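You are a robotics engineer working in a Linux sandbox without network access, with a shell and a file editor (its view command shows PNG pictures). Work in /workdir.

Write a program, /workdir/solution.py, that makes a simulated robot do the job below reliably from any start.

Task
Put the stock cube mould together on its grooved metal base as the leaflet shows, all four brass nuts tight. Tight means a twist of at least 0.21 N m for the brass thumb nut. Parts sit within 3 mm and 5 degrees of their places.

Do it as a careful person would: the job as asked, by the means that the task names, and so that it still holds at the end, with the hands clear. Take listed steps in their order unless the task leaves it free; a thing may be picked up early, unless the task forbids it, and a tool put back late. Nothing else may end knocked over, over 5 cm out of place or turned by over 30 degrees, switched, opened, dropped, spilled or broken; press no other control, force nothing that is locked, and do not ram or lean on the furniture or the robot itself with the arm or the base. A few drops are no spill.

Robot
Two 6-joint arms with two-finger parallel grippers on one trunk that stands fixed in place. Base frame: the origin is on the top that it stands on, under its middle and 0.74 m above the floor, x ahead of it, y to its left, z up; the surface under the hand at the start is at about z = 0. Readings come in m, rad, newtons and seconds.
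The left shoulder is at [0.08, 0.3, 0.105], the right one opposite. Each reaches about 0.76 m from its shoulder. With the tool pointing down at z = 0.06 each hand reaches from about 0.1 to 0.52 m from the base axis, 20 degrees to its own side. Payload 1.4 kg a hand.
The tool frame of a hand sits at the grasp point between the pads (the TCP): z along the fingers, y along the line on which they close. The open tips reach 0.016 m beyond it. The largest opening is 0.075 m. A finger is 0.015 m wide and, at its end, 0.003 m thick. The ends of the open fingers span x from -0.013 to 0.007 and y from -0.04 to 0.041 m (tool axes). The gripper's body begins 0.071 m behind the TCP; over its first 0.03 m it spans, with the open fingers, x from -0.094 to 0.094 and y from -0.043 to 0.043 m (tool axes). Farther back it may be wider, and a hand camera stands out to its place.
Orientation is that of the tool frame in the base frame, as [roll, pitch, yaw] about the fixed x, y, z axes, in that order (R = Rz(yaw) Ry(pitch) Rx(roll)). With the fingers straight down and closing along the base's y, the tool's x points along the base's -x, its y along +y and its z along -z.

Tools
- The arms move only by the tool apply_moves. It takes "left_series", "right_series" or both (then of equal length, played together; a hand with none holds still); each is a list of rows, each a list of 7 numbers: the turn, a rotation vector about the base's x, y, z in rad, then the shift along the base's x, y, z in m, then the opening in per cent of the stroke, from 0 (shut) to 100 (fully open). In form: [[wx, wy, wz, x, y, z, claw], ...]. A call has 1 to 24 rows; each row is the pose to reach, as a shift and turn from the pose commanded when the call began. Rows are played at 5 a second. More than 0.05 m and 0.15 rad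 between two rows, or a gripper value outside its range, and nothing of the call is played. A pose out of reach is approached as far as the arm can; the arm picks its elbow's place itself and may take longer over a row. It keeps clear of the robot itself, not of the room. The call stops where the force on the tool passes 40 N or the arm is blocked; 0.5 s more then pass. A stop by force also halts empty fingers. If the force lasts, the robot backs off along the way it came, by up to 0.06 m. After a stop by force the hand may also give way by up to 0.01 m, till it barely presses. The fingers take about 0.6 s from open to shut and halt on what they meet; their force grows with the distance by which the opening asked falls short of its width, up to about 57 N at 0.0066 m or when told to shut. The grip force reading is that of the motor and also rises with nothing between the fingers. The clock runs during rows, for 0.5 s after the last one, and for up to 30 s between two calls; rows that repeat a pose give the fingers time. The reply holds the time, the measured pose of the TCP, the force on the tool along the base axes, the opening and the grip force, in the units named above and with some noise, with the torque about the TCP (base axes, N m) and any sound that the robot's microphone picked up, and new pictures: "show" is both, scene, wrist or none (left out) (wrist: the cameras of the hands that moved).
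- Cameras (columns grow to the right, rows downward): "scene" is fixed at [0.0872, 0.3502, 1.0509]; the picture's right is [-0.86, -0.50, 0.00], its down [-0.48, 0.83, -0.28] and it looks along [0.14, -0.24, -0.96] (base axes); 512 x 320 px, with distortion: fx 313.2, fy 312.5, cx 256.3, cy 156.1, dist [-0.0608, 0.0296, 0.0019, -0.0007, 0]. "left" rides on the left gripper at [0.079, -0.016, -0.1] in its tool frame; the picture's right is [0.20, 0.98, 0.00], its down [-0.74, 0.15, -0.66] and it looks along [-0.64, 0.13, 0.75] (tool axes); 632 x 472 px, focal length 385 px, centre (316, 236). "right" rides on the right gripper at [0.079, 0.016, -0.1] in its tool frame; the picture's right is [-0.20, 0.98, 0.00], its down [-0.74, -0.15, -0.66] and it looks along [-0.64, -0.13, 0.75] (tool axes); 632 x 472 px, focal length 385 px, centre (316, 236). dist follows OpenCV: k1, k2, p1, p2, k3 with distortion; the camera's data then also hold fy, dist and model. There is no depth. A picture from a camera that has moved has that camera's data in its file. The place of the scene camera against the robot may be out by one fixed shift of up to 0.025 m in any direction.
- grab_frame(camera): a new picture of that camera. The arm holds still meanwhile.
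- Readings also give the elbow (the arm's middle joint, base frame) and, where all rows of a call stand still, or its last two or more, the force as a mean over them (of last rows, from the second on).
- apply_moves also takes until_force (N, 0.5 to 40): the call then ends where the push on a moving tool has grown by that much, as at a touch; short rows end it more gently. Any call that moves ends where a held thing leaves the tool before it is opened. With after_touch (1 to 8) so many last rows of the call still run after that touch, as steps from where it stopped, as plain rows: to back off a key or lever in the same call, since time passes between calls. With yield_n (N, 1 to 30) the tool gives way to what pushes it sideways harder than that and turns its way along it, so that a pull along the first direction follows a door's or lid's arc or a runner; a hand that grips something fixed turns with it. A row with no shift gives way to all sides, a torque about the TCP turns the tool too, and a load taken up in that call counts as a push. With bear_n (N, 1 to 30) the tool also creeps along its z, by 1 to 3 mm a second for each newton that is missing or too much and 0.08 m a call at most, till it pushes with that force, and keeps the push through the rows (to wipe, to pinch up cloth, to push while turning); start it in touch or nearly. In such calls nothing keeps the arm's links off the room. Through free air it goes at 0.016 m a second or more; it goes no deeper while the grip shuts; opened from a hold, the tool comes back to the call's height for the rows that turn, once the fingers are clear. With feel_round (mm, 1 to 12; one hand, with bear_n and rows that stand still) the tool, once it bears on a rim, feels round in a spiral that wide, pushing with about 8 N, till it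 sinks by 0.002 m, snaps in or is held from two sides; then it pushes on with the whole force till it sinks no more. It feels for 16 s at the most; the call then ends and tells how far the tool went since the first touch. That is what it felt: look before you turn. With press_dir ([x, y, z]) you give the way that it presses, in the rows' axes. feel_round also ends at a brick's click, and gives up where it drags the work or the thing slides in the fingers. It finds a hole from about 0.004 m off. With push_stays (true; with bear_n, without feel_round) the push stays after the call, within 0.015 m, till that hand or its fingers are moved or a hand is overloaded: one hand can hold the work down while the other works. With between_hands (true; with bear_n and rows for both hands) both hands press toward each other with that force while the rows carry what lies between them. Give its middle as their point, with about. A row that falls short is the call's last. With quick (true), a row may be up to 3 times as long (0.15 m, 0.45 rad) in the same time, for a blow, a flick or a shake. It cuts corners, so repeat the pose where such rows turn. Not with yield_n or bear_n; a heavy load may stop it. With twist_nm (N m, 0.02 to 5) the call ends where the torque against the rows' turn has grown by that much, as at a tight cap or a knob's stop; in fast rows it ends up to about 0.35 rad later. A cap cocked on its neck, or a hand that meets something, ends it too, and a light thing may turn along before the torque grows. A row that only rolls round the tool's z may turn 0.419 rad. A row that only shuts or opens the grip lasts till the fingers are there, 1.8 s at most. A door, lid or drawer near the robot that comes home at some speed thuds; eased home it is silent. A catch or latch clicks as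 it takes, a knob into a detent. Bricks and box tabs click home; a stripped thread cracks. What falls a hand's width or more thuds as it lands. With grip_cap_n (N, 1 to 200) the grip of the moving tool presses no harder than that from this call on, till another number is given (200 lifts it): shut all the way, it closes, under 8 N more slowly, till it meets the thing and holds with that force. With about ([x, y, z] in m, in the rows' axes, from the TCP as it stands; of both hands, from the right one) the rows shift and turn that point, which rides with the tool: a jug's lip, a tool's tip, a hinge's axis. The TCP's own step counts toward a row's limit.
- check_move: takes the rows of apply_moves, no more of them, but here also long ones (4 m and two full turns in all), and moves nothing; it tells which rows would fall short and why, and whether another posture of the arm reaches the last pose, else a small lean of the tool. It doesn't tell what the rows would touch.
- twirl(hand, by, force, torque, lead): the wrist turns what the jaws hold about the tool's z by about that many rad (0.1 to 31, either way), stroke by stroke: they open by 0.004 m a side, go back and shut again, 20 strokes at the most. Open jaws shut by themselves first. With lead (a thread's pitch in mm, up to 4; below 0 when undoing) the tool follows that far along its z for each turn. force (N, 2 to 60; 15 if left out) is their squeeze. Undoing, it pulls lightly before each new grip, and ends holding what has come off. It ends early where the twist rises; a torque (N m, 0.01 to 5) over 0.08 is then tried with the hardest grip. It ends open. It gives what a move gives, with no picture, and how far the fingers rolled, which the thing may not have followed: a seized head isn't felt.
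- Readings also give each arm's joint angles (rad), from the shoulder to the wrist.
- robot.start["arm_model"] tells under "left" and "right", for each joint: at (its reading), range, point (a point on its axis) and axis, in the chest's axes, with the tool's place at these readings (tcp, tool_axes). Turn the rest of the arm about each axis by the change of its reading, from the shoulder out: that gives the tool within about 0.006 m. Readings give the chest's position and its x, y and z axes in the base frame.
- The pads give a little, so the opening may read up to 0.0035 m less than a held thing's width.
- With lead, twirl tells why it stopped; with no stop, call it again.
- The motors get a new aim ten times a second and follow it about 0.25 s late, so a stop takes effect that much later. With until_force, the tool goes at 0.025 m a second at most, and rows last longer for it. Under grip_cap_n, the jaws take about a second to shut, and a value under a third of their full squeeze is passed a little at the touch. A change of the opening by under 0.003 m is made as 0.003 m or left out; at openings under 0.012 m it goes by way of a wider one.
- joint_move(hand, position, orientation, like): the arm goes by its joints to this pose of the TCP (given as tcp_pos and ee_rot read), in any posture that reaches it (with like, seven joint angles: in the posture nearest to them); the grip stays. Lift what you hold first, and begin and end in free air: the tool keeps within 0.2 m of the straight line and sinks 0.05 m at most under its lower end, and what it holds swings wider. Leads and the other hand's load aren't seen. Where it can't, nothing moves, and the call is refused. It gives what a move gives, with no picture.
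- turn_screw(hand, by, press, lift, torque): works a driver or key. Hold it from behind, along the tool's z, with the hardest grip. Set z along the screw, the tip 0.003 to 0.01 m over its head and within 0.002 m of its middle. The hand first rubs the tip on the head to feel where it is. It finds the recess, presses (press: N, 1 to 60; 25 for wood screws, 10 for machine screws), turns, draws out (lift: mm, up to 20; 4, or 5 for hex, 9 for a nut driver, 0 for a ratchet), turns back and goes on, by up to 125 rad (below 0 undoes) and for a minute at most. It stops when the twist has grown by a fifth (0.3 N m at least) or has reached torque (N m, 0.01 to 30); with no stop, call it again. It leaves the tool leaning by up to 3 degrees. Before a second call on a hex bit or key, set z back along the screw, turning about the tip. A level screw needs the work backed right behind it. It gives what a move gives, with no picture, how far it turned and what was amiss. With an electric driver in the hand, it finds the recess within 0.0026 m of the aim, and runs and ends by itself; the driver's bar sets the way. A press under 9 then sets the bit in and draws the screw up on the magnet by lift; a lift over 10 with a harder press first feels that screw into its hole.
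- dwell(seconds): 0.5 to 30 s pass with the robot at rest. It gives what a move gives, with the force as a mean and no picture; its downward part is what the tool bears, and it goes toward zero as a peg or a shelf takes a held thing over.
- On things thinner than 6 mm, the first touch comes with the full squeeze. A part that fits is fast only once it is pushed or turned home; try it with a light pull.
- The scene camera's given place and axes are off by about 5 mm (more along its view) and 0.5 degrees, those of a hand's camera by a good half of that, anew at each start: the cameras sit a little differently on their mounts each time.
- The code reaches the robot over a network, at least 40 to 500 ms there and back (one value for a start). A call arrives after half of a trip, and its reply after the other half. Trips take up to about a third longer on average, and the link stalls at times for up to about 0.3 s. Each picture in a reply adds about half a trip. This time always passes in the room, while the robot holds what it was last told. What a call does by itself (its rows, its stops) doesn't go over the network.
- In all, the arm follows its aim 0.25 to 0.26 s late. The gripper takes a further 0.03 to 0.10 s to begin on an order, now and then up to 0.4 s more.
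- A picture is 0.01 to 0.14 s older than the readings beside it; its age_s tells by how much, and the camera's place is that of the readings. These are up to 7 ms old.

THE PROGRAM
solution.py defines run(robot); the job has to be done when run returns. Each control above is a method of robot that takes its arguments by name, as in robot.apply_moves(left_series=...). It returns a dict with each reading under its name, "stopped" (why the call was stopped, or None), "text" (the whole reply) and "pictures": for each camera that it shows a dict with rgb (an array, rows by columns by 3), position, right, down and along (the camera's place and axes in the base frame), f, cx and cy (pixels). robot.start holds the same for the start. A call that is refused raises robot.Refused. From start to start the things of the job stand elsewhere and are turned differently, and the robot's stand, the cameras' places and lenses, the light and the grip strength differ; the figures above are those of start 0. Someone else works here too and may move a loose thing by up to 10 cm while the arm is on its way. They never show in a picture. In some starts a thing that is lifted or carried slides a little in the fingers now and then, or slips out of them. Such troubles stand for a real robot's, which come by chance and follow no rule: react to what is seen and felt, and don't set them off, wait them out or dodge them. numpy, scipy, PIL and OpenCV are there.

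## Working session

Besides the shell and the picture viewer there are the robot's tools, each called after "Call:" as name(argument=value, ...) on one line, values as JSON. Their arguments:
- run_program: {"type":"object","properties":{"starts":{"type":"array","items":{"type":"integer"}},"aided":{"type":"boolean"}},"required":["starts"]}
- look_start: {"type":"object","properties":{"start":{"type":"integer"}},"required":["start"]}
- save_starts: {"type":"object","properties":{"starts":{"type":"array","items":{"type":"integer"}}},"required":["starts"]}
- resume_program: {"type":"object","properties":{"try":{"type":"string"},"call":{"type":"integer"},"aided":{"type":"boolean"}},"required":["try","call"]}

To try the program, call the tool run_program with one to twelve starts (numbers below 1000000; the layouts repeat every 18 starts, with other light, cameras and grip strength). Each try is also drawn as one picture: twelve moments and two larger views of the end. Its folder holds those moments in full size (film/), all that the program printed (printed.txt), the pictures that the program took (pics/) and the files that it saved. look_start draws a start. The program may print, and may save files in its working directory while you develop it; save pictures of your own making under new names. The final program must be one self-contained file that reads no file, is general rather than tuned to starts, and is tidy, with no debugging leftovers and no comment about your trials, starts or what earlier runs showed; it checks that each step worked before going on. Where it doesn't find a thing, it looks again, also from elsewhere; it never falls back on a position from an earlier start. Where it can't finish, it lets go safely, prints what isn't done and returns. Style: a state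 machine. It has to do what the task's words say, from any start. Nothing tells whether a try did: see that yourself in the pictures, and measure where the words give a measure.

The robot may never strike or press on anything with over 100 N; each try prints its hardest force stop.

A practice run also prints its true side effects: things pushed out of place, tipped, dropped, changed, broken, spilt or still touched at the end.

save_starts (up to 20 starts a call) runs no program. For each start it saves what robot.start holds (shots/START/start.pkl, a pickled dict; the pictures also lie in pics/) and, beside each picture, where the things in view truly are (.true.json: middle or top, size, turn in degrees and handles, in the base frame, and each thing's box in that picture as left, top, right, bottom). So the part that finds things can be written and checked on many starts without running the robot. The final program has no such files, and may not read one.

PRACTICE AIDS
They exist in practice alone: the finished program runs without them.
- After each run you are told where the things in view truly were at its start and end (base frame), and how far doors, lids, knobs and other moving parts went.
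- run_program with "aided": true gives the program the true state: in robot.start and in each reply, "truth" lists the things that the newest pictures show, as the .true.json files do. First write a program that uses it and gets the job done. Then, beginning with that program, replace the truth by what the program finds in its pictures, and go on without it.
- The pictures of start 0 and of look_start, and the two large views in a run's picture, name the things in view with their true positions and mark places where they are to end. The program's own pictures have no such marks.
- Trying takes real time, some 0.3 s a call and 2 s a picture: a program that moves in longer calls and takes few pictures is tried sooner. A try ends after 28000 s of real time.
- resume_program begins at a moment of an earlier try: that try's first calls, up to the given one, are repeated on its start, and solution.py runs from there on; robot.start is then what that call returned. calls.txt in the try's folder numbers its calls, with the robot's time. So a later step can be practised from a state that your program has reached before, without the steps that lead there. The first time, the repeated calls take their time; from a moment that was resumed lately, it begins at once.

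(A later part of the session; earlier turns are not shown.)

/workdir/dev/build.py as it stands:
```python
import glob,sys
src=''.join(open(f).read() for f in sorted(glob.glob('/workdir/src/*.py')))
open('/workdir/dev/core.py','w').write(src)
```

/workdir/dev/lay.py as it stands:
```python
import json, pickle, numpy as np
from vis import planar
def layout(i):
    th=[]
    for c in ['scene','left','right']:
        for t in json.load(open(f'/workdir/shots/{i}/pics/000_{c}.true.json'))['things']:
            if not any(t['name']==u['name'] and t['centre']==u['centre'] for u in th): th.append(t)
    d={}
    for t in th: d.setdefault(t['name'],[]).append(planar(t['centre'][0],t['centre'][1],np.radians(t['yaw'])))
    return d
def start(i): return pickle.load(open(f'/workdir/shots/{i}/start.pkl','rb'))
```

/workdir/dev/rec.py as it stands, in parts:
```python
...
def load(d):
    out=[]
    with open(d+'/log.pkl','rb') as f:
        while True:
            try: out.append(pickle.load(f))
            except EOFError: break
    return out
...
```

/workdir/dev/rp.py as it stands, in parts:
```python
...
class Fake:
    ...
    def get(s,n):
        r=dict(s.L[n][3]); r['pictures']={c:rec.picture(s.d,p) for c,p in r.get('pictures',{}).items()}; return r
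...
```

```bash
cd /workdir; ls runs | tr '\n' ' '; echo; cat dev/rp.py; cat dev/pl.py; cat dev/lg.sh; python3 - <<'E'
import json,glob
for s in range(18):
    nuts={}
    for f in glob.glob(f'shots/{s}/**/*.true.json',recursive=True):
        d=json.load(open(f))
        for t in (d if isinstance(d,list) else d.get('things',d)):
            if isinstance(t,dict) and 'nut' in t.get('name',''):
                nuts[tuple(round(x,3) for x in t['middle'][:2])]=1
    print(s,list(nuts))
E
```

```text
002_start1 003_start0 004_start0 005_start1 006_start0 007_start0 008_start0 009_start0 010_start0 011_start0 012_start0 013_start0 013_start1 013_start2 013_start3 013_start4 013_start5 013_start6 013_start7 013_start8 014_start0 014_start7 015_start0 016_start0 017_start0 017_start1 017_start2 017_start3 018_start9 019_start0 019_start1 019_start2 019_start3 019_start4 019_start5 020_start10 020_start11 020_start12 020_start2 020_start4 020_start5 020_start6 020_start7 020_start8 020_start9 022_start13 022_start16 022_start22 022_start26 023_start8 024_start8 025_start108 025_start109 025_start110 025_start111 025_start112 025_start113 025_start114 025_start115 025_start119 025_start121 025_start122 025_start123 026_start180 026_start181 026_start183 026_start184 026_start185 026_start186 026_start187 026_start188 026_start190 026_start194 026_start195 026_start197 027_start186 027_start187 027_start190 027_start195 027_start197 027_start213 028_start195 028_start220 028_start222 028_start223 028_start224 028_start226 028_start232 028_start233 029_start306 029_start307 029_start310 029_start311 029_start312 029_start313 029_start314 029_start316 029_start319 029_start321 029_start322 029_start323 
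"""Offline replay: feeds the logged replies of a run to a checkpointed job."""
from dv import *
import core, pickle, rec
np.set_printoptions(precision=1,suppress=True,linewidth=200)
mm=lambda v:np.asarray(v)*1000
class Halt(Exception): pass
class Fake:
    class Refused(Exception): pass
    def __init__(s,d,n):
        s.d=d; s.L={e[0]:e for e in rec.load(d) if e[1]!='note'}; s.n=n; s.start=s.get(0); s.halt=10**9
    def get(s,n):
        r=dict(s.L[n][3]); r['pictures']={c:rec.picture(s.d,p) for c,p in r.get('pictures',{}).items()}; return r
    def __getattr__(s,name):
        def call(**kw):
            if s.n>=s.halt: raise Halt()
            shows=lambda n:bool(s.L[n][3].get('pictures'))
            if 'show' in kw:
                while not shows(s.n+1): s.n+=1
            elif name=='apply_moves' and shows(s.n+1): return s.get(s.n)
            s.n+=1; return s.get(s.n)
        return call
def job(run,n):
    d='/workdir/runs/'+run; r=Fake(d,n)
    if n==0: return Job(r)
    j=pickle.load(open(f'{d}/ck/{n:04d}.pkl','rb'))
    for o in [j,j.bench,*j.bench.hands]: o.robot=r
    for h in j.bench.hands: h.reply=r.get(n)
    return fix(j)
def fix(j):
    for p in j.bench.belief.parts: p.shape=SHAPES[p.kind]
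    for p in j.bench.belief.parts+[f for h in j.bench.hands for f in (h.camera,h.fingers)]:
        if getattr(p,'pivot',None) is None: p.pivot=np.eye(4)
    for h in j.bench.hands:
        if not hasattr(h,'command'): h.command=h.q+h.slack
        if h.held: h.grip=next((g for g in GRIPS[h.held.kind]+SIDE_GRIPS[h.held.kind] if np.allclose(g.tool,h.grip.tool)),h.grip)
    return j
def until_observe(j,n):
    """Runs the job up to the observation of call n; gives its arguments."""
    o=Belief.observe; got=[]
    def f(s,*a,**k):
        if j.robot.n>=n: got.append(a); raise Halt()
        return o(s,*a,**k)
    Belief.observe=f
    try: j.run()
    except Halt: pass
    Belief.observe=o
    return got[0]
import sys; sys.path.insert(0,'/workdir/dev')
from rp import *
import time
from lay import layout,start
Hand.barred=lambda s,T:s.leeway(s.solve(T)[0])<0.008
class R:
    class Refused(Exception): pass
for i in range(18):
    r=R(); r.start=start(i); j=Job(r); b=j.bench; d=layout(i); b.room.bare[:]=1
    for k,n in (('base','mould base'),('lid','mould lid'),('bar','clamp bar'),('nut','brass thumb nut')):
        for p,T in zip(b.things[k],d.get(n,[])): p.put(None,flat(*T[:2,3],0,yaw_of(T)),lying(.001,.01))
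    for n in ('long','cross'):
        Ts=d[n+' slat']; b.things[n+' rack'][0].put(None,flat(*np.mean([t[:2,3] for t in Ts],0),0,yaw_of(Ts[0])),lying(.001,.01))
    out=[]; t=time.time()
    for _ in range(24):
        try: st=j.choose(); st=j.consider() if st=="consider" else st
        except Setback as e: out.append(str(e)); break
        if st!='pick': break
        p=j.plan; out.append(f"{p.part.kind[:2]}{p.hand.side[0].upper()}{p.grip.tilt*10:.0f}/{p.cost:.1f}"+('' if abs(p.grip.tips[0,3])<.01 else '@%d'%(p.grip.tips[0,3]*100))+('' if p.target.seat else '>'))
        if p.target.parent: lodge(p.part,p.target.parent,p.target.local)
        else: p.part.put(None,p.target.local,lying(.001,.01))
    print(i,f'{time.time()-t:.0f}s',' '.join(out))
#!/bin/bash
# lg.sh run from to [pattern]
awk -v a=$2 -v b=$3 '{n=substr($1,2)+0} n>=a&&n<=b' /workdir/runs/$1/dbg.txt | grep -v LAST | grep "${4:-.}" | sed 's/TRUTH \[[^]]*\]//; s/  */ /g; s/array//g; s/\[ /[/g' | cut -c1-${W:-170}Traceback (most recent call last):
  File "<stdin>", line 8, in <module>
KeyError: 'middle'
```

```bash
cd /workdir; cat dev/lay.py; cat > /tmp/n.py <<'E'
import sys; sys.path.insert(0,'/workdir/dev')
from rp import *
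from lay import layout,start
for i in range(18):
    d=layout(i)
    print(i,[tuple((T[:2,3]*1000).round().astype(int).tolist()) for T in d.get('brass thumb nut',[])])
E
OMP_NUM_THREADS=1 python3 /tmp/n.py; grep -n -i -E "plan|barred|check" runs/025_start121/dbg.txt | tail -12 | cut -c1-250; cat runs/025_start121/printed.txt | tail; grep -n -i -E "plan|barred|check" runs/022_start13/dbg.txt | tail -12 | cut -c1-250
```

```text
import json, pickle, numpy as np
from vis import planar
def layout(i):
    th=[]
    for c in ['scene','left','right']:
        for t in json.load(open(f'/workdir/shots/{i}/pics/000_{c}.true.json'))['things']:
            if not any(t['name']==u['name'] and t['centre']==u['centre'] for u in th): th.append(t)
    d={}
    for t in th: d.setdefault(t['name'],[]).append(planar(t['centre'][0],t['centre'][1],np.radians(t['yaw'])))
    return d
def start(i): return pickle.load(open(f'/workdir/shots/{i}/start.pkl','rb'))
0 [(508, 71), (281, -148)]
1 [(151, -160), (505, -284)]
2 [(235, -19), (290, -96)]
3 [(28, -128), (215, -159)]
4 [(168, -183), (188, -97)]
5 [(226, 44), (107, 153)]
6 [(232, -182), (226, -435)]
7 [(224, -207), (163, -440), (118, -527)]
8 [(239, -76), (129, -245)]
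9 [(420, 9), (234, -88)]
10 [(337, -509), (230, -129)]
11 [(161, 180), (233, 215)]
12 [(225, -98), (87, -129)]
13 [(21, -178), (454, -33)]
14 [(140, 145), (116, 25)]
15 [(508, 89), (173, 5)]
16 [(236, -301), (246, -135)]
17 [(177, 50), (164, -75)]
80:[29] PLAN (0.27, 'right', 'nut#6', 'tilt', 0.0, array([0., 0., 5.]), 'seat', '', '', array([ 60., -80.,  73.])) 4.1s
131:[54] PLAN (0.44, 'left', 'nut#8', 'tilt', 0.5, array([0., 0., 5.]), 'seat', '', '', array([60., 80., 73.])) 15.1s
193:[85] PLAN (0.44, 'right', 'nut#7', 'tilt', 0.4, array([0., 0., 5.]), 'seat', '', '', array([ 60., -80.,  73.])) 3.6s
204:[89] PLAN (0.72, 'left', 'nut#6', 'tilt', 0.1, array([0., 0., 5.]), 'seat', '', '', array([60., 80., 73.])) 7.2s
225:[105] PLAN (1.74, 'right', 'nut#9', 'tilt', -0.4, array([0., 0., 5.]), 'seat', '', '', array([ 60., -80.,  73.])) 5.0s
251:[124] PLAN (1.15, 'right', 'nut#8', 'tilt', 0.6, array([ 0.1,  0. , 15. ]), 'RELAY', '', '', array([140. , -60. ,  17.4])) 2.5s
418:[199] PLAN (1.35, 'right', 'nut#9', 'tilt', 0.4, array([0., 0., 5.]), 'seat', '', '', array([-60.,  80.,  73.])) 10.5s
13 nuts
carry: a held thing left the tool
carry: a held thing left the tool
pick: the nut isn't where it was
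carry: a held thing left the tool
carry: a held thing left the tool
inspect: the nut isn't where it was
carry: a held thing left the tool
ABANDON nut
Not done: 4 x nut not in place, 4 x nut not tight
612:[395] PLAN (0.69, 'right', 'bar#4', 'tilt', 0.2, array([0., 0., 4.]), 'seat', array([60.,  0., 54.])) 0.4s
668:[436] PLAN (0.22, 'right', 'nut#6', 'tilt', 0.0, array([0., 0., 5.]), 'seat', array([-60., -80.,  73.])) 2.2s
712:[466] PLAN (0.32, 'right', 'nut#8', 'tilt', 0.0, array([0., 0., 5.]), 'seat', array([ 60., -80.,  73.])) 1.8s
747:[492] PLAN (0.56, 'left', 'nut#7', 'tilt', 0.0, array([0., 0., 5.]), 'seat', array([60., 80., 73.])) 2.3s
757:[499] PLAN (0.77, 'left', 'nut#7', 'tilt', 0.6, array([0., 0., 5.]), 'seat', array([60., 80., 73.])) 1.6s
795:[527] PLAN (0.86, 'left', 'nut#9', 'tilt', 0.0, array([0., 0., 5.]), 'seat', array([-60.,  80.,  73.])) 1.4s
815:[540] PLAN (0.14, 'left', 'nut#9', 'tilt', 0.0, array([0., 0., 5.]), 'seat', array([-60.,  80.,  73.])) 0.3s
824:[543] PLAN (0.14, 'left', 'nut#9', 'tilt', 0.0, array([0., 0., 5.]), 'seat', array([-60.,  80.,  73.])) 0.3s
833:[546] PLAN (0.14, 'left', 'nut#9', 'tilt', 0.0, array([0., 0., 5.]), 'seat', array([-60.,  80.,  73.])) 0.3s
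842:[549] PLAN (0.15, 'left', 'nut#9', 'tilt', 0.0, array([0., 0., 5.]), 'seat', array([-60.,  80.,  73.])) 0.3s
851:[552] PLAN (0.15, 'left', 'nut#9', 'tilt', 0.0, array([0., 0., 5.]), 'seat', array([-60.,  80.,  73.])) 0.3s
860:[555] PLAN (0.15, 'left', 'nut#9', 'tilt', 0.0, array([0., 0., 5.]), 'seat', array([-60.,  80.,  73.])) 0.3s
```

```bash
cd /workdir; sed -n 668,760p runs/022_start13/dbg.txt | cut -c1-220; cat runs/022_start13/printed.txt | head -20
```

```text
[436] PLAN (0.22, 'right', 'nut#6', 'tilt', 0.0, array([0., 0., 5.]), 'seat', array([-60., -80.,  73.])) 2.2s
[436] STATE pick 1041s
[437]   travel right [ 2.1 -0.9 -1.3 -4.7 -0.6 -4. ]
[438]    obs r OK n84:0.87 0.2s F [0.5 1.  1. ] op 43.0
[439]   go [ 0.7  0.3  0.6  5.1 -0.2  4.1] F [ 0.1 -0.1  1.2]
[440]    obs r OK n84:0.81 0.6s F [0.1 0.7 0.6] op 43.0
[441]   go [-0.2 -0.7 -0.3 -4.7  3.7  0.8] F [-0.7 -0.6  1.3]
[442]    obs r OK n84:0.75 | n84:0.75 1.1s F [0.1 0.7 0.9] op 43.0
[443]   open 0 -> 0.0269 54.2 F [0.6 0.6 1. ] T [-30.   0.   0.]
[443] STATE carry 1054s
[444]   go [-0.1  0.1  1.8 -3.5  1.4  0.5] F [-0.7 -0.4 -1.3]
[445]    obs r OK n54:0.83 0.6s F [-1.1  0.7 -2. ] op 26.9
[445]       rel [-109.8   62.9  -35.    -1.9   -6.2 -852.2] 
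[446]   travel right [ 0.6 -0.3 -0.7  1.3 -1.6 -0. ]
[447]    obs r OK b621:0.85 n55:0.86 0.5s F [-0.2 -3.1 -2.2] op 26.9
[447]       rel [ 1.   0.7 40.5 -1.4 -4.1 -1.6] 
[447] STATE fit 1064s
[448]   go [ 0.2  0.6  1.2  8.7 -3.  -3.7] F [0.5 1.5 0.6]
[449]    obs r OK b463:0.87 n55:0.86 0.5s F [-0.1  0.2  0.7] op 26.9
[449]       rel [-1.7  1.7  8.3  2.9  6.7  5.2] 
[450]   settle 1 [ 0.1 -0.5  1.6  1.3 -1.3 -4.2]
[451]    obs r OK b478:0.87 n55:0.83 0.1s F [-1.7 -1.2 -1.3] op 26.9
[451]       rel [ 1.3 -0.8  8.8 -0.3 -2.   3.8] 
[452]   settle 1 [-0.7 -0.9  0.9 -0.9 -0.5 -3.1]
[453]    obs r OK b474:0.88 n55:0.86 0.1s F [-0.5  0.1 -1.3] op 26.9
[453]       rel [ 0.2 -0.5  8.6 -0.7 -2.4  3.2] 
[454]   go [-1.  -1.7 -1.3 -5.5  0.8 -3.1] F [-1.2  0.8  0.3]
[456]   settle 2 [-0.3  0.1  0.1  9.5 -3.8  4.9]
[457]   step [-0.7 -1.5 -2.8 -8.4 -1.1  2.1] F [1.2 2.7 2.6] T [-40.  40. -40.]  
[458]   step [-0.4 -1.7 -4.8 -9.   0.3  0.3] F [-0.2  3.1  8.1] T [30. 30.  0.]  
[459]    obs r OK b452:0.88 n55:0.83 0.6s F [0.4 2.8 7.4] op 26.9
[459]       rel [  1.1  -0.4   4.8  -3.5 -10.2  -0.4] 
[460]   trace [ 0.3  1.4  0.5  3.7 -2.3  1.6] F [-2.3  0.5 -2.1] T [ 140. -300.   80.]  
[461]   step [ 0.2  0.7 -1.   3.1 -1.9  1.3] F [-0.6 -0.6  0.8] T [-30.  40.   0.]  
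[462]    obs r OK b410:0.88 n55:0.84 0.5s F [ 0.2 -0.9  1.9] op 26.9
[462]       rel [-1.4  0.5 -0.   1.   1.1 -1.7] 
[462] STATE release 1110s
[464]   open 0.042 -> 0.0418 0.1 F [0.  0.3 1.5] T [-30.  40.  10.]
[465]   go [-2.3 -1.4  0.7 -2.1 -0.1  2.6] F [-0.5 -0.5 -1.8]
[465] STATE inspect 1116s
[466]    obs r OK b672:0.86 n84:0.82 0.7s F [-0.4 -0.3 -1.1] op 41.8
[466] INSPECT nut#6 [-0.2  0.1 -0.1  0.9 -3.1  0. ] 
[466] STATE progress 1118s
[466] STATE choose 1118s
[466] PLAN (0.32, 'right', 'nut#8', 'tilt', 0.0, array([0., 0., 5.]), 'seat', array([ 60., -80.,  73.])) 1.8s
[466] STATE pick 1120s
[468]   travel right [ 2.  -0.4  2.3 -1.3 -4.9 -0.5]
[469]    obs r OK n84:0.86 0.4s F [-3.1 -1.5 -1.8] op 41.8
[470]   go [ 0.8 -0.  -0.6 -0.9 -3.8  4.7] F [6.  2.1 0.9]
[471]    obs r OK n84:0.85 0.6s F [3.5 2.1 0.5] op 41.8
[472]   go [ 1.7  1.   1.4  2.7 -2.8 -6.4] F [-2.2 -1.9 -0.4]
[473]    obs r OK n84:0.84 0.5s F [-2.9 -1.4 -0.7] op 41.8
[475]   settle 2 [  1.4   0.7   1.2   8.  -12.5  -9.7]
[476]    obs r OK n84:0.85 0.5s F [-3.  -2.  -0.9] op 41.8
[477]   open 0 -> 0.0266 54.1 F [-2.8 -1.9  0.7] T [-20. -40.  30.]
[477] STATE carry 1139s
[478]   go [-2.1 -1.3 -0.3 -0.5  7.4 -1.3] F [-5.4 -3.3 -1.8]
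[479]    obs r OK n53:0.81 0.5s F [-4.5 -2.9 -1. ] op 26.6
[479]       rel [ 128.6  118.5  -32.4   12.5   -5.8 -322.5] TRUTH [0.455, -0.033, 0.049] inbase [235.8 -89.8  49. ] yaw 135.0 tilt 0 [0.04, 0.057]
[480]   travel right [  2.1  -0.2   2.   10.2 -11.5   3.9]
[481]    obs r OK b199:0.89 n53:0.84 0.6s F [2.4 1.5 0.4] op 26.6
[481]       rel [ -2.   -2.3  37.3 -15.8   0.9  -3.9] TRUTH [0.278, -0.011, 0.118] inbase [ 57.7 -80.2 118. ] yaw 153.0 tilt 2 [0.109, 0.126]
[481] STATE fit 1148s
[482]   go [-0.8  0.8  0.5 -0.7 -1.8 -0.6] F [2.2 1.5 1.1]
[483]    obs r OK b144:0.92 n53:0.85 0.6s F [ 2.2  2.9 -0.8] op 26.6
[483]       rel [ 0.6  0.2  9.9 -0.   2.5  0.1] TRUTH [0.281, -0.012, 0.09] inbase [ 60.8 -81.   90. ] yaw 153.0 tilt 1 [0.082, 0.098]
[484]   go [-0.5  0.3  0.6 -6.1  2.6  0.4] F [3.3 2.7 0.1]
[485]   step [ 0.1 -0.7 -3.  -5.   1.9 -2.7] F [1.5 0.  0.8] T [-50.  80.  40.] TRUTH [0.281, -0.011, 0.084] inbase [ 60.7 -80.   84. ] yaw 153.0 tilt 1 [0.076, 0.092] 
[486]   step [ 0.2 -0.7 -1.5 -5.1  0.9 -2.8] F [-0.3 -0.2  1.7] T [-40. -50.  10.] TRUTH [0.281, -0.01, 0.081] inbase [ 60.7 -79.   81. ] yaw 151.0 tilt 0 [0.073, 0.089] 
[487]    obs r OK b130:0.92 n52:0.63 | b131:0.93 n52:0.86 0.9s F [-0.2 -0.4  3. ] op 26.4
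[487]       rel [-0.8  0.1  1.3  8.9  1.9  2.4] TRUTH [0.281, -0.01, 0.081] inbase [ 60.7 -79.   81. ] yaw 151.0 tilt 0 [0.073, 0.089]
[487] STATE release 1166s
[489]   open 0.042 -> 0.0425 0.1 F [0.3 0.1 0. ] T [-10. -10.  50.]
[490]   go [-0.7 -1.3  0.9 -1.   3.8  3.2] F [-2.4 -3.4 -1.9]
[490] STATE inspect 1176s
[491]    obs r OK b248:0.89 n84:0.87 0.6s F [-2.8 -1.8  0. ] op 42.5
[491] INSPECT nut#8 [-0.2  0.1  0.  -0.6 -3.5 -0. ] TRUTH [0.281, -0.01, 0.081] inbase [ 60.7 -79.   81. ] yaw 151.0 tilt 0 [0.073, 0.089]
[491] STATE progress 1177s
[491] STATE choose 1177s
[492] PLAN (0.56, 'left', 'nut#7', 'tilt', 0.0, array([0., 0., 5.]), 'seat', array([60., 80., 73.])) 2.3s
[492] STATE pick 1180s
[493]   travel right [ -0.3  -2.   -3.3 172.6  32.8   1. ]
[495]   travel left [ 0.4  0.7  0.1 24.1  2.7  0.1]
[496]    obs l OK n84:0.91 0.5s F [-0.2 -1.   1.5] op 42.0
[497] SETBACK left arm: row 1 (row 1: the arm would meet the robot's body; short by 0.012 m and 0.0 rad)
[497] STATE recover 1191s
[497] LAST ["g: 0.0425\nright_grasp_force: 0.0\nright_joint angles: [-1.33, -0.138, 0.0, 1.571, 1.524, 1.609, -0.01]\nright_elbow: [0.0559, -0.284, 0.367]\nleft joints allow a turn about the tool's z of: [0.175, -0.349]\
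[498]   go [-0.1  0.8  3.3 52.4  9.7 -1. ] F [ 0.   1.1 -2.1]
[498] STATE choose 1192s
[499] PLAN (0.77, 'left', 'nut#7', 'tilt', 0.6, array([0., 0., 5.]), 'seat', array([60., 80., 73.])) 1.6s
[499] STATE pick 1194s
[501]   travel left [ -2.1   0.4   1.5 -10.3  -7.6  -5.7]
[502]    obs l OK n85:0.77 | n85:0.81 1.0s F [ 1.8 -3.2  1.8] op 42.0
pick: left arm: row 1 (row 1: the arm would meet the robot's body; short by 0.012 m and 0.0 rad)
carry: left arm: row 5 (row 5: the arm would meet the other arm; short by 0.016 m and 0.035 rad)
carry: left arm: row 2 (row 2: the arm would meet the other arm; short by 0.031 m and 0.07 rad)
carry: left arm: row 2 (row 2: the arm would meet the other arm; short by 0.033 m and 0.07 rad)
carry: left arm: row 2 (row 2: the arm would meet the other arm; short by 0.032 m and 0.07 rad)
carry: left arm: row 2 (row 2: the arm would meet the other arm; short by 0.03 m and 0.07 rad)
carry: left arm: row 2 (row 2: the arm would meet the other arm; short by 0.017 m and 0.035 rad)
The mould is together and its four nuts are tight.
```

```bash
cd /workdir; sed -n 225,275p runs/025_start121/dbg.txt | cut -c1-260; cat dev/rec.py; cat dev/mk.sh
```

```text
[105] PLAN (1.74, 'right', 'nut#9', 'tilt', -0.4, array([0., 0., 5.]), 'seat', '', '', array([ 60., -80.,  73.])) 5.0s
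[105] STATE pick 494s
[107]   travel left [   1.9    0.9   -1.2 -168.5   30.8   -9.2]
[108]   travel right [-0.3 -1.8 -2.5 -3.3 -3.1 -7.5]
[109]    obs r OK n73:0.85 0.5s F [0.6 0.3 0.8] op 42.0
[110]   go [-0.5  1.   2.5  3.1 -3.8  4.7] F [-0.5  0.4  1.3]
[111]    obs r OK n81:0.82 1.2s F [-0.5  0.4  0.9] op 42.0
[112]   go [-1.8 -1.1  0.7  6.5  0.1  8.7] F [0.6 0.2 1. ]
[113]    obs r OK n81:0.79 | n81:0.81 1.0s F [-0.6  0.7  1.6] op 42.0
[114]   settle 1 [0.2 1.4 0.4 5.9 0.6 5.9]
[115]    obs r OK n81:0.78 | n81:0.80 0.6s F [ 1.3  1.9 -0.7] op 42.0
[116]   settle 1 [-0.7 -0.2 -0.8 -4.5  8.8  1.7]
[117]   open 0 -> 0.0262 54.1 F [ 0.2  0.  -0.3] T [-70.   0.  10.]
[117] STATE carry 516s
[118]   go [ -0.2  -1.   -0.2 -14.6  10.6  -3.6] F [ 0.1 -0.1 -2.3]
[119]    obs r OK n57:0.76 | n57:0.86 0.9s F [-0.2  0.9 -0.9] op 26.2
[119]       rel [   93.4   225.7   -32.2   -13.7    -8.9 -1933.5] 
[119] INJECT nut#9 swing 10
[120] SETBACK a held thing left the tool
[120] STATE recover 526s
[120] LAST ["3\nright_grasp_force: 0.1\nright_joint angles: [1.29, -0.068, 0.0, 1.904, 1.206, 2.012, -0.754]\nright_elbow: [0.0612, -0.2979, 0.368]\nright joints allow a turn about the tool's z of: [2.967, -1.222]\nchest position: [-0.0, -0.0001, 0.1049]\nches
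[121]   open 0 -> 0.0 39.0 F [-0.2  0.4  0.6] T [10. 30. 20.]
[121] FORGET nut#9 [224.6 -94.9 127.5]
[123]   open 0.014 -> 0.0141 0.0 F [1.2 1.5 0.8] T [ 0. 40.  0.]
[123] STATE choose 529s
[123] STATE consider 529s
[124] PLAN (1.15, 'right', 'nut#8', 'tilt', 0.6, array([ 0.1,  0. , 15. ]), 'RELAY', '', '', array([140. , -60. ,  17.4])) 2.5s
[124] STATE pick 531s
[125]   travel right [ 3.6  0.1 -3.8 -0.5 -4.9  0.6]
[126]    obs r OK n82:0.79 | n82:0.81 0.8s F [ 1.4 -0.6  0.8] op 42.0
[127]   go [ 1.  -1.1  1.5  5.4 -2.8 -4.3] F [0.8 0.7 0.5]
[128]    obs r OK n81:0.77 | n81:0.77 1.4s F [0.1 0.3 0.9] op 42.0
[129]   go [ 0.8 -0.5 -2.2  3.6  1.8 -3. ] F [-3.6 -3.1  8.4]
[130]    obs r OK n81:0.76 | n81:0.76 2.9s F [-3.2 -2.6  8. ] op 42.0
[132]   settle 2 [ 1.5 -0.4 -1.7  2.4  1.3 -1.5]
[133]    obs r OK n81:0.75 | n81:0.76 2.2s F [-5.1 -3.1  6.3] op 42.0
[136]   settle 3 [ 1.5 -0.1 -1.7  3.   1.4 -1.7]
[137]   open 0 -> 0.0268 53.8 F [-2.4 -1.1  2.8] T [-80.  40.   0.]
[137] STATE carry 553s
[138]   go [-1.7 -1.1  9.2  3.7 -4.6  0.3] F [ 0.5  0.6 -3.2]
[139]    obs r OK n59:0.59 | n60:0.61 | n58:0.76 3.0s F [ 0.   0.3 -1.7] op 26.8
[139]       rel [    6.6   245.1   -81.5  1140.6  -865.3 -1419.8] TRUTH [0.398, -0.003, 0.037] inbase [176.9 -63.8  37. ] yaw -144.0 tilt 180 [0.029, 0.045]
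[141]   travel right [-6.6  2.7 -2.  25.6  3.9  9.4]
[142]    obs r OK n58:0.71 | n58:0.73 2.2s F [0.4 0.4 0.2] op 26.8
[142]       POOR bar#4:49:0.10
[142]       rel [ 44.2   3.6 -19.4  -4.4 -24.   11.4] TRUTH [0.144, -0.059, 0.056] inbase [ -72.6 -137.4   56. ] yaw 111.0 tilt 113 [0.04, 0.073]
[142] STATE fit 572s
[143]   go [ 1.2  1.1 -1.9 -0.3  3.2 -5.4] F [0.9 0.2 0.7]
[144]   step [  1.5  -8.3  -8.6 -48.9 -14.9  -4.1] F [ 0.5 -1.4 10.9] T [-940. -310.  100.] TRUTH [0.137, -0.047, 0.016] inbase [ -80.4 -125.9   16. ] yaw 113.0 tilt 109 [-0.001, 0.032] 
[144]   go [  1.5  -8.3  -8.6 -48.9 -14.9  -4.1] F [ 0.5 -1.4 10.9]
[144] STATE release 576s
"""Development wrapper: logs every call and reply to log.pkl (pictures as files)."""
import pickle, time, cv2, os, numpy as np
class Rec:
    def __init__(s,robot):
        s._r=robot; s.Refused=robot.Refused; s.start=robot.start; s._n=0; s._f=open('log.pkl','wb'); os.makedirs('im',exist_ok=True)
        s._log('start',{},robot.start,0)
    def _log(s,name,kw,r,dt):
        r=dict(r); pics={}
        for c,p in (r.get('pictures') or {}).items():
            p=dict(p); f=f'im/{s._n:04d}_{c}.png'; cv2.imwrite(f,p.pop('rgb')[:,:,::-1],[cv2.IMWRITE_PNG_COMPRESSION,1]); p['file']=f; pics[c]=p
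        r['pictures']=pics
        pickle.dump((s._n,name,kw,r,dt),s._f); s._f.flush(); s._n+=1
    def note(s,tag,**kw):
        pickle.dump((s._n-1,'note',dict(tag=tag,**kw),{},0),s._f); s._f.flush()
    def __getattr__(s,name):
        def call(**kw):
            t=time.time()
            try: r=getattr(s._r,name)(**kw)
            except s.Refused as e:
                s._log(name,kw,{'refused':str(e)},time.time()-t); raise
            s._log(name,kw,r,time.time()-t); return r
        return call
def load(d):
    out=[]
    with open(d+'/log.pkl','rb') as f:
        while True:
            try: out.append(pickle.load(f))
            except EOFError: break
    return out
def picture(d,p):
    p=dict(p); p['rgb']=cv2.imread(d+'/'+p['file'])[:,:,::-1].copy(); return p
#!/bin/bash
# usage: mk.sh 'stop expression' [checkpoint file] ; writes the dev solution.py
cd /workdir; python3 dev/build.py
R=None; [ -n "$2" ] && R="'/workdir/runs/$2'"
cat > solution.py <<F
import sys; sys.path.insert(0,'/workdir/dev')
import dbg
def run(robot): dbg.main(robot,resume=$R,stop=lambda j:$1)
F
```

```bash
cd /workdir; ls -t dev | head -80 | tr '\n' ' '; echo; ls runs/023_start8 runs/024_start8; cat runs/024_start8/solution.py | head -80; cat runs/023_start8/solution.py | head -60
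```

```text
af.py arm_028_start220.pkl arm_028_start222.pkl arm_028_start232.pkl arm_028_start233.pkl arm_028_start226.pkl arm_028_start223.pkl ex.py src_028 __pycache__ core.py rh.py rc.py rp.py sl2.py sl.py es.py a.png src_026 dbg.py unused.py pd.py lead.py src_025 sh.py ms.py hs.py src_022 src_020 smoke.py pl.py drop.py ed.py drops.py nf.py ph.py pf.py pg.py pb.py probe.py meet.py prof.py ins.py lg.sh tw.py pr2.py db.py pr.py sv.py v2.py fitarm.py ext.py bench.py mkbench.py v1.py mk.sh f1.py exp.py u6.py dv.py u3.py u5.py u4.py u2.py u1.py t9.py build.py h_scene.png h_left.png t8.py t7.py t6.py b.png t5.py reach.py lay.py bar.pkl bar.png lid.pkl lid.png 
runs/023_start8:
calls.txt
film.png
printed.txt
probes.pkl
solution.py

runs/024_start8:
calls.txt
film.png
printed.txt
solution.py
import sys; sys.path.insert(0,'/workdir/dev')
import probe
def run(robot): probe.main(robot)
import sys; sys.path.insert(0,'/workdir/dev')
import probe
def run(robot): probe.main(robot)
```

```bash
cd /workdir; cat dev/dbg.py; cat dev/drop.py
```

```text
"""Development wrapper round Job: logging, overlays, checkpoints."""
from dv import *
import core, os, pickle, time, sys, traceback
from rec import Rec
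np.set_printoptions(precision=1,suppress=True,linewidth=220)
mm=lambda v:np.asarray(v)*1000
class G: job=None; f=None; off=0; ov=True; stop=None; t0=time.time()
def log(*a):
    print(f'[{G.job.robot._n-1+G.off}]',*a,file=G.f); G.f.flush()
def name(p): return f'{p.kind}#{p.belief.parts.index(p)}' if p in p.belief.parts else 'fingers'
def truth(part,reply):
    ts=[u for u in reply.get('truth') or [] if part.kind.split()[0] in u['name'] and part.kind.split()[-1] in u['name']]
    if not ts or part.root().local is None: return ''
    c=apply(part.pose(),EZ*part.shape.size[2]/2); t=min(ts,key=lambda u:np.linalg.norm(np.array(u['centre'])-c))
    if np.linalg.norm(np.array(t['centre'])-c)>0.04: return ''
    b=[u for u in reply['truth'] if u['name']=='mould base']
    if b: G.base=flat(*b[0]['centre'][:2],0,np.radians(b[0]['yaw']))
    r=mm(apply(inverse(G.base),t['centre'])) if hasattr(G,'base') else ''
    return f"TRUTH {t['centre']} inbase {r} yaw {t['yaw']} tilt {t['tilt']} {t['foot_top_z']}"
_read=Hand.read
def read(s,reply): _read(s,reply); s.reply=reply; s.grip_force=reply[s.side+'_grasp_force']
Hand.read=read
_learn=Belief.learn
def learn(s,picture,camera,parts):
    m=_learn(s,picture,camera,parts); G.ms.append(m); return m
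Belief.learn=learn
_obs=Belief.observe
def observe(s,picture,camera,parts,need,*a,**k):
    G.ms=[]; t=time.time(); r=_obs(s,picture,camera,parts,need,*a,**k); h=camera.parent
    txt=' | '.join(' '.join('%s%d:%.2f'%(g[0].kind[0] if g[0].kind else 'f',*(lambda x:(x.points,x.edges))(Match.of([m[p] for p in g]))) for g in need) for m in G.ms)
    log('   obs',h.side[0],'OK' if r else 'FAIL',txt,f'{time.time()-t:.1f}s','F',h.force,'op',round(h.opening*1000,1))
    if G.ov:
        n=G.job.robot._n-1+G.off; cv2.imwrite(f'ov/{n:04d}.jpg',overlay(s,picture,camera,parts,scale=1.5)[:580])
    j=G.job
    if r:
        poor=[f'{name(p)}:{m.points:.0f}:{m.edges:.2f}' for p,m in max(G.ms,key=lambda m:Match.of(m.values()).share()).items() if m.points>25 and m.edges<0.6]
        if poor: log('      POOR',*poor)
    if h.held and j.fitting is not None and j.state in('carry','fit'):
        log('      rel',mm(twist_of(inverse(where(j.fitting.target))@h.held.pose())),truth(h.held,h.reply))
    return r
Belief.observe=observe
def wrapm(cls,n,after):
    f=getattr(cls,n)
    def g(s,*a,**k):
        t=time.time(); r=f(s,*a,**k); after(s,r,time.time()-t,*a,**k); return r
    setattr(cls,n,g)
wrapm(Bench,'swing',lambda s,r,t,h,goal,*a:log('  travel',h.side,mm(h.miss(goal))))
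wrapm(Hand,'go',lambda s,r,t,goal,*a,**k:log('  go',mm(s.miss(goal)),'F',s.force))
wrapm(Hand,'settle',lambda s,r,t,goal,*a,**k:r and log('  settle',r,mm(s.miss(goal))))
wrapm(Hand,'open_to',lambda s,r,t,w,*a,**k:log('  open',w,'->',s.opening,s.grip_force,'F',s.force,'T',mm(s.torque)))
def traced(s,r,t,poses,**k):
    if 'pushes' in k or 'speed' in k or k.get('touch'): log('  trace' if 'pushes' in k else '  step',mm(s.miss(poses[-1])),'F',s.force,'T',mm(s.torque),truth(s.held,s.reply) if s.held else '',r or '')
wrapm(Hand,'trace',traced)
wrapm(Planner,'plan',lambda s,r,t,*a:log('PLAN',r and (float(round(r.cost,2)),r.hand.side,name(r.part),'tilt',float(round(r.grip.tilt,2)),mm(r.grip.tips[:3,3]),'seat' if r.target.seat else 'RELAY','SIDE'*(r.grip in SIDE_GRIPS[r.part.kind]),'MEET'*(r.meeting is not None),mm(r.target.local[:3,3])),f'{t:.1f}s'))
wrapm(Planner,'strokes',lambda s,r,t,*a:log('STROKES',r[0].side,'tilt',round(r[1].tilt,2),'span',round(np.ptp(r[2]),2),f'{t:.1f}s'))
wrapm(Fitting,'inspect',lambda s,r,t:log('INSPECT',name(s.part),mm(twist_of(inverse(s.target.local)@G.last_local.get(s.part,s.part.local))),truth(s.part,s.hand.reply)))
wrapm(Screwing,'twist',lambda s,r,t:log('  TWIST',s.nut.belief.parts.index(s.nut),G.job.rounds[s.nut],round(1000*r),round(1000*s.hand.torque[2])))
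wrapm(Bench,'confirm',lambda s,r,t,v,kind,place:log('  confirm',kind,mm(place[:2,3]),[mm(p.local[:2,3]) for p in s.things[kind] if p.local is not None]))
G.last_local={}
_recount=Bench.recount
def recount(s,p,h,rack):
    G.ms=[]; r=_recount(s,p,h,rack); log('  recount',*['%d:%.2f'%(m.points,m.edges) for m in (Match.of(x.values()) for x in G.ms)],'->','%.2f'%r.edges); return r
Bench.recount=recount
_sight=Bench.sight
def sight(s,hand,*a,**k):
    r=_sight(s,hand,*a,**k)
    for p in k.get('alone',()):
        G.last_local[p]=p.local
        if G.job.state=='screw': log('      nut',mm(p.local[:3,3]),truth(p,hand.reply))
    return r
Bench.sight=sight
def checkpoint(j):
    r=j.robot; holders=[j,j.bench,*j.bench.hands]; keep=[h.reply for h in j.bench.hands]; tr=getattr(j,'trouble',None); j.trouble=None
    for o in holders: o.robot=None
    pics=[h.picture for h in j.bench.hands]
    for h in j.bench.hands: h.reply=h.picture=None
    pickle.dump(j,open(f'ck/{r._n-1+G.off:04d}.pkl','wb'))
    for o in holders: o.robot=r
    for h,k,p in zip(j.bench.hands,keep,pics): h.reply=k; h.picture=p
    j.trouble=tr
_hunt=Bench.hunt
def describe(part,T):
    return f"mid {mm(apply(T,EZ*part.shape.size[2]/2))} x {T[:3,0]*100} z {T[:3,2]*100}"
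def hunt(s,views,part,place):
    t=time.time(); so=s.belief.settle_on; mo=Hunt.merit_of
    def merit_of(h,T): G.merit=mo(h,T); return G.merit
    def settle_on(options,attempt,least=0.0):
        def a(o):
            G.ms=[]; m=attempt(o); ms=[x[part] for x in G.ms[-len(views):]]
            log('     cand %.2f'%m,'merit %.2f'%G.merit,*['%d:%.2f'%(x.points,x.edges) for x in ms],describe(part,part.local)); return m
        return so(options,a,least)
    s.belief.settle_on=settle_on; Hunt.merit_of=merit_of
    try: lead=_hunt(s,views,part,place)
    finally: del s.belief.settle_on; Hunt.merit_of=mo
    found=part.local is not None
    log('HUNT',name(part),mm(place[:2,3]),f'{time.time()-t:.0f}s',found and (describe(part,part.pose()),part.parent and part.parent.kind,bool(part.on_table()),truth(part,views[-1].hand.reply)))
    if G.ov:
        keep=s.belief.save(); qs=[h.q for h in s.hands]; ims=[]
        for v in views:
            v.hand.recall(v.q); ps=s.in_view(v.hand)
            if ps: _learn(s.belief,v.picture,v.hand.camera,ps)
            ims.append(overlay(s.belief,v.picture,v.hand.camera,[part] if found else [],scale=1.5)[:580])
        sheet(ims,3,f'ov/hunt{G.job.robot._n-1+G.off:04d}.jpg'); s.belief.restore(keep)
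        for h,q in zip(s.hands,qs): h.q=q
    if lead is not None: log('LEAD',describe(part,lead))
    return lead
Bench.hunt=hunt
wrapm(Bench,'forget',lambda s,r,t,part:log('FORGET',name(part),mm(s.last_seen[part][:3,3])))
class Stop(Exception): pass
LIMIT=9000
def stated(n):
    f=getattr(Job,n)
    def g(s):
        log('STATE',n,f'{time.time()-G.t0:.0f}s')
        if n not in('recover','progress','choose'): checkpoint(s)
        if n in('recover','give_up'): log('LAST',[h.reply['text'][-300:] for h in s.bench.hands if h in s.bench.unparked])
        if G.stop and G.stop(s) or time.time()-G.t0>LIMIT: raise Stop()
        try: return f(s)
        except (Setback,s.robot.Refused) as e: log('SETBACK',e); raise
    setattr(Job,n,g)
for n in [n for n,f in vars(Job).items() if callable(f) and f.__code__.co_argcount==1 and n not in('run','at_hand')]: stated(n)
def begin(robot,resume=None,stop=None,ov=True):
    for d in ('ov','ck'): os.makedirs(d,exist_ok=True)
    G.f=open('dbg.txt','w'); G.stop=stop; G.ov=ov; r=Rec(robot)
    if resume:
        j=pickle.load(open(resume,'rb')); G.off=int(os.path.basename(resume)[:4])
        for o in [j,j.bench,*j.bench.hands]: o.robot=r
        for h in j.bench.hands: h.reply=robot.start
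        for p in j.bench.belief.parts: p.shape=SHAPES[p.kind]
    else: j=Job(r)
    G.job=j; return j
def main(robot,**k):
    j=begin(robot,**k)
    try: j.run()
    except Stop: print('stopped by dev')
    except Exception: log('CRASH',traceback.format_exc()); print('CRASH',traceback.format_exc()[-200:])
"""Development: lets parts fall on purpose."""
import dbg, core
from dbg import *
from lay import layout
class D: left={}; rnd=None; at=None; count=collections.Counter(); times={}
_follow=Hand.follow
def follow(s,path,claws=None,pushes=None,**k):
    j=G.job; caller=sys._getframe(1).f_code.co_name
    if not(s.held and j.state=='carry' and D.at==caller): return _follow(s,path,claws,pushes,**k)
    D.at=None; r=D.rnd; n=r.integers(len(path)//3,len(path))+1; path=list(path[:n]); claws=[s.claw]*n
    if caller=='swing' and s.pose_at(path[-1])[2,3]>0.1 and s.held.kind in('nut','bar'):
        T=s.pose_at(path[-1])
        for _ in range(20):
            with contextlib.suppress(OutOfReach):
                path.append(s.posture(raised(T,.02)@pose(turn(EX*r.uniform(-1,1)),0))); claws.append(0); break
    claws[-1]=min(100,100*(s.grip.width+0.012)/STROKE); log('INJECT',name(s.held),caller,n)
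    _follow(s,path,claws); raise Setback('a held thing left the tool')
Hand.follow=follow
_carry=Job.carry
def carry(s):
    p=s.plan.part; D.at=None
    if D.count[p]<D.times.get(p.kind,0) and s.plan.target.seat: D.count[p]+=1; D.at='trace' if D.rnd.random()<.25 else 'swing'
    return _carry(s)
Job.carry=carry
_give=Job.give_up
def give_up(s):
    b=s.bench; log('ABANDON'); print('ABANDON',s.kind)
    bad=[p for p in b.things[s.kind] if p.seat is None and not p.on_table()]
    if b.held() or not bad: return _give(s)
    for p in bad: b.things[s.kind].remove(p); b.belief.parts.remove(p); LEAFLET[s.kind][:]=[x for x in LEAFLET[s.kind] if x is not b.open_seats(s.kind)[-1].local]
    for h in b.unparked: b.retreat(h)
    return 'progress'
Job.give_up=give_up
def main(robot,modes,limit):
    c=[t['centre'] for t in robot.start['truth'] if t['name']=='mould base'][0]
    i=min(range(18),key=lambda i:np.linalg.norm(layout(i)['mould base'][0][:2,3]-c[:2])); mode=modes[i]
    D.rnd=np.random.default_rng(int(robot.start['pictures']['scene']['rgb'].sum())); dbg.LIMIT=limit; core.PATIENCE=6
    if mode=='slats': D.times={'long slat':1,'cross slat':1}
    if mode=='cross': D.times={'cross slat':1,'lid':1}
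    if mode=='rest':
        D.times={'lid':1,'bar':1,'nut':1}; del LEAFLET['long slat'],LEAFLET['cross slat']
        for k in('lid','bar'): LEAFLET[k][:]=[raised(T,-0.021) for T in LEAFLET[k]]; GATES[k]+=0.021
    if mode=='nuts':
        D.times={'nut':2}
        for k in list(LEAFLET)[:-1]: del LEAFLET[k]
    print(i,mode); dbg.main(robot,stop=lambda j:j.state=='screw')
```

```bash
cd /workdir; cat dev/probe.py; echo ------; cat dev/pb.py; echo -----; cat dev/pf.py; cat runs/024_start8/printed.txt | head -20 | cut -c1-600; python3 - <<'E'
import pickle,numpy as np
s=pickle.load(open('shots/13/start.pkl','rb'))
print(np.array(s['arm_model']['right']['range']))
print(np.array(s['arm_model']['right']['point']))
print(s.keys())
E
```

```text
from dv import *
import pickle,re,time
def main(robot):
    b=Bench(robot); L,R=b.hands; rnd=np.random.default_rng(1); out=[]; t0=time.time()
    b.park(L)
    def probes(h,centre,n,arc,tag):
        here=h.chain.tool(h.q+h.slack); k=0
        while k<n:
            a=rnd.uniform(*arc); u=np.array([np.cos(a),np.sin(a),0])
            z=rnd.choice([0.005,rnd.uniform(0,0.15)])
            yaw=h.heading_to(flat(*(centre+0.1*u)))+np.clip(rnd.normal()*0.9,-1.8,1.8); tilt=rnd.uniform(-0.75,0.2) if tag=='own' else rnd.uniform(0,0.65)
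            try: qs=[h.posture(tool_down(centre+r*u+EZ*z,yaw,tilt)@flat(z=-FINGER_TIP)) for r in np.r_[0.22,np.linspace(0.17,0.055,19)+rnd.uniform(-.003,.003)]]
            except OutOfReach: continue
            qs=[*np.linspace(h.q,qs[0],6)[1:-1],*qs]; k+=1
            t=robot.check_move(**{h.side+'_series':[row_between(here,h.chain.tool(q),56.) for q in qs]})['text']
            out.append((tag,h.side,qs,t))
        pickle.dump(out,open('probes.pkl','wb')); print(tag,time.time()-t0)
    b.travel(R,R.stance(0,0.2),0.042); probes(R,R.chain.foot,800,(-1.7,2.1),'own')
    b.travel(L,tool_down((0.25,-0.05,0.15),-1.0),0.042); probes(L,R.chain.foot,250,(0.3,1.9),'other'); probes(L,np.zeros(3),100,(-0.8,1.4),'pole')
------
import sys; sys.path.insert(0,'/workdir/dev')
from rp import *
import re,collections
from lay import start
P=pickle.load(open('/workdir/runs/024_start8/probes.pkl','rb')); C={s:Chain(start(8),s) for s in SIDES}
F=C['right'].foot
D=[]
for tag,side,qs,t in P:
    m=re.search(r'\(row (\d+): (.*?); short by ([\d.]+) m and ([\d.]+)',t)
    if not m: D.append((tag,0,'free',qs[-1],0)); continue
    k=int(m[1])-1; d=float(m[3]); D.append((tag,min(k,5),m[2],qs[k]+(qs[k-1]-qs[k])*min(d/0.0064,2) if k>5 else qs[k],d,k))
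if __name__=='__main__':
    for k,v in sorted(collections.Counter(d[:3] for d in D).items()): print(k,v)
    print(collections.Counter(d[4] for d in D if d[1]==5 and d[5]>5).most_common(12))
-----
from pg import *
from scipy.optimize import least_squares
np.set_printoptions(precision=0)
def g(x,K):
    sp=x[4:].reshape(K,7)
    p=np.einsum('nij,kj->nki',T[:,:3,:3],sp[:,:3])+T[:,None,:3,3]-F
    p=np.stack([p[...,0]-sp[:,3],np.maximum(np.abs(p[...,1])-sp[:,4],0),p[...,2]-sp[:,5]],-1)
    return np.c_[seg(T[:,:3,:3]@x[:3]+T[:,:3,3],SH,EL)-x[3],np.linalg.norm(p,axis=2)-sp[:,6]]
f=lambda x,K:g(x,K).min(1)
rnd=np.random.default_rng(0)
for K in (1,2,3,4):
    best=None
    for it in range(15):
        x0=np.r_[.088,.02,-.15,.068,np.array([[-.03,0,-.06,0,.06,.03,.14],[-.03,0,-.06,0,0,.11,.115],[0,-.02,0,0,.06,.03,.07],[0,0.02,0,0,.06,.03,.07]])[:K].ravel()]; x0+=rnd.normal(size=len(x0))*.01
        r=least_squares(lambda x:np.r_[f(x,K),0.1*(x-x0)],x0,loss='soft_l1',f_scale=.002,max_nfev=60,bounds=(x0-.07,x0+.07))
        if best is None or r.cost<best.cost: best=r
    e=f(best.x,K); print(K,mm(best.x[:4]),mm(best.x[4:]).reshape(K,7).round().astype(int).tolist(),'res',mm(np.percentile(e,(1,5,25,50,75,95,99))),np.bincount(g(best.x,K).argmin(1)))
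own 308.1496801376343
other 407.4426407814026
pole 438.17310404777527
[[-2.58309  3.01942]
 [-1.53589  2.05949]
 [ 0.       0.     ]
 [ 0.03491  3.05433]
 [-1.53589  1.53589]
 [ 0.03491  3.10669]
 [-2.05949  2.05949]]
[[ 0.06   -0.3    -0.0409]
 [ 0.08   -0.2998  0.    ]
 [ 0.08   -0.2998  0.    ]
 [ 0.1962 -0.2987  0.2371]
 [ 0.4479 -0.2964  0.2542]
 [ 0.4857 -0.2961  0.1794]
 [ 0.4455 -0.2961  0.145 ]]
dict_keys(['stopped', 'text', 'clock', 'left_tcp_pos', 'left_ee_rot', 'left_force', 'left_ft_torque', 'left_opening', 'left_grasp_force', 'left_joint angles', 'left_elbow', 'right_tcp_pos', 'right_ee_rot', 'right_force', 'right_ft_torque', 'right_opening', 'right_grasp_force', 'right_joint angles', 'right_elbow', 'chest position', 'chest axes', 'pictures', 'arm_model'])
```

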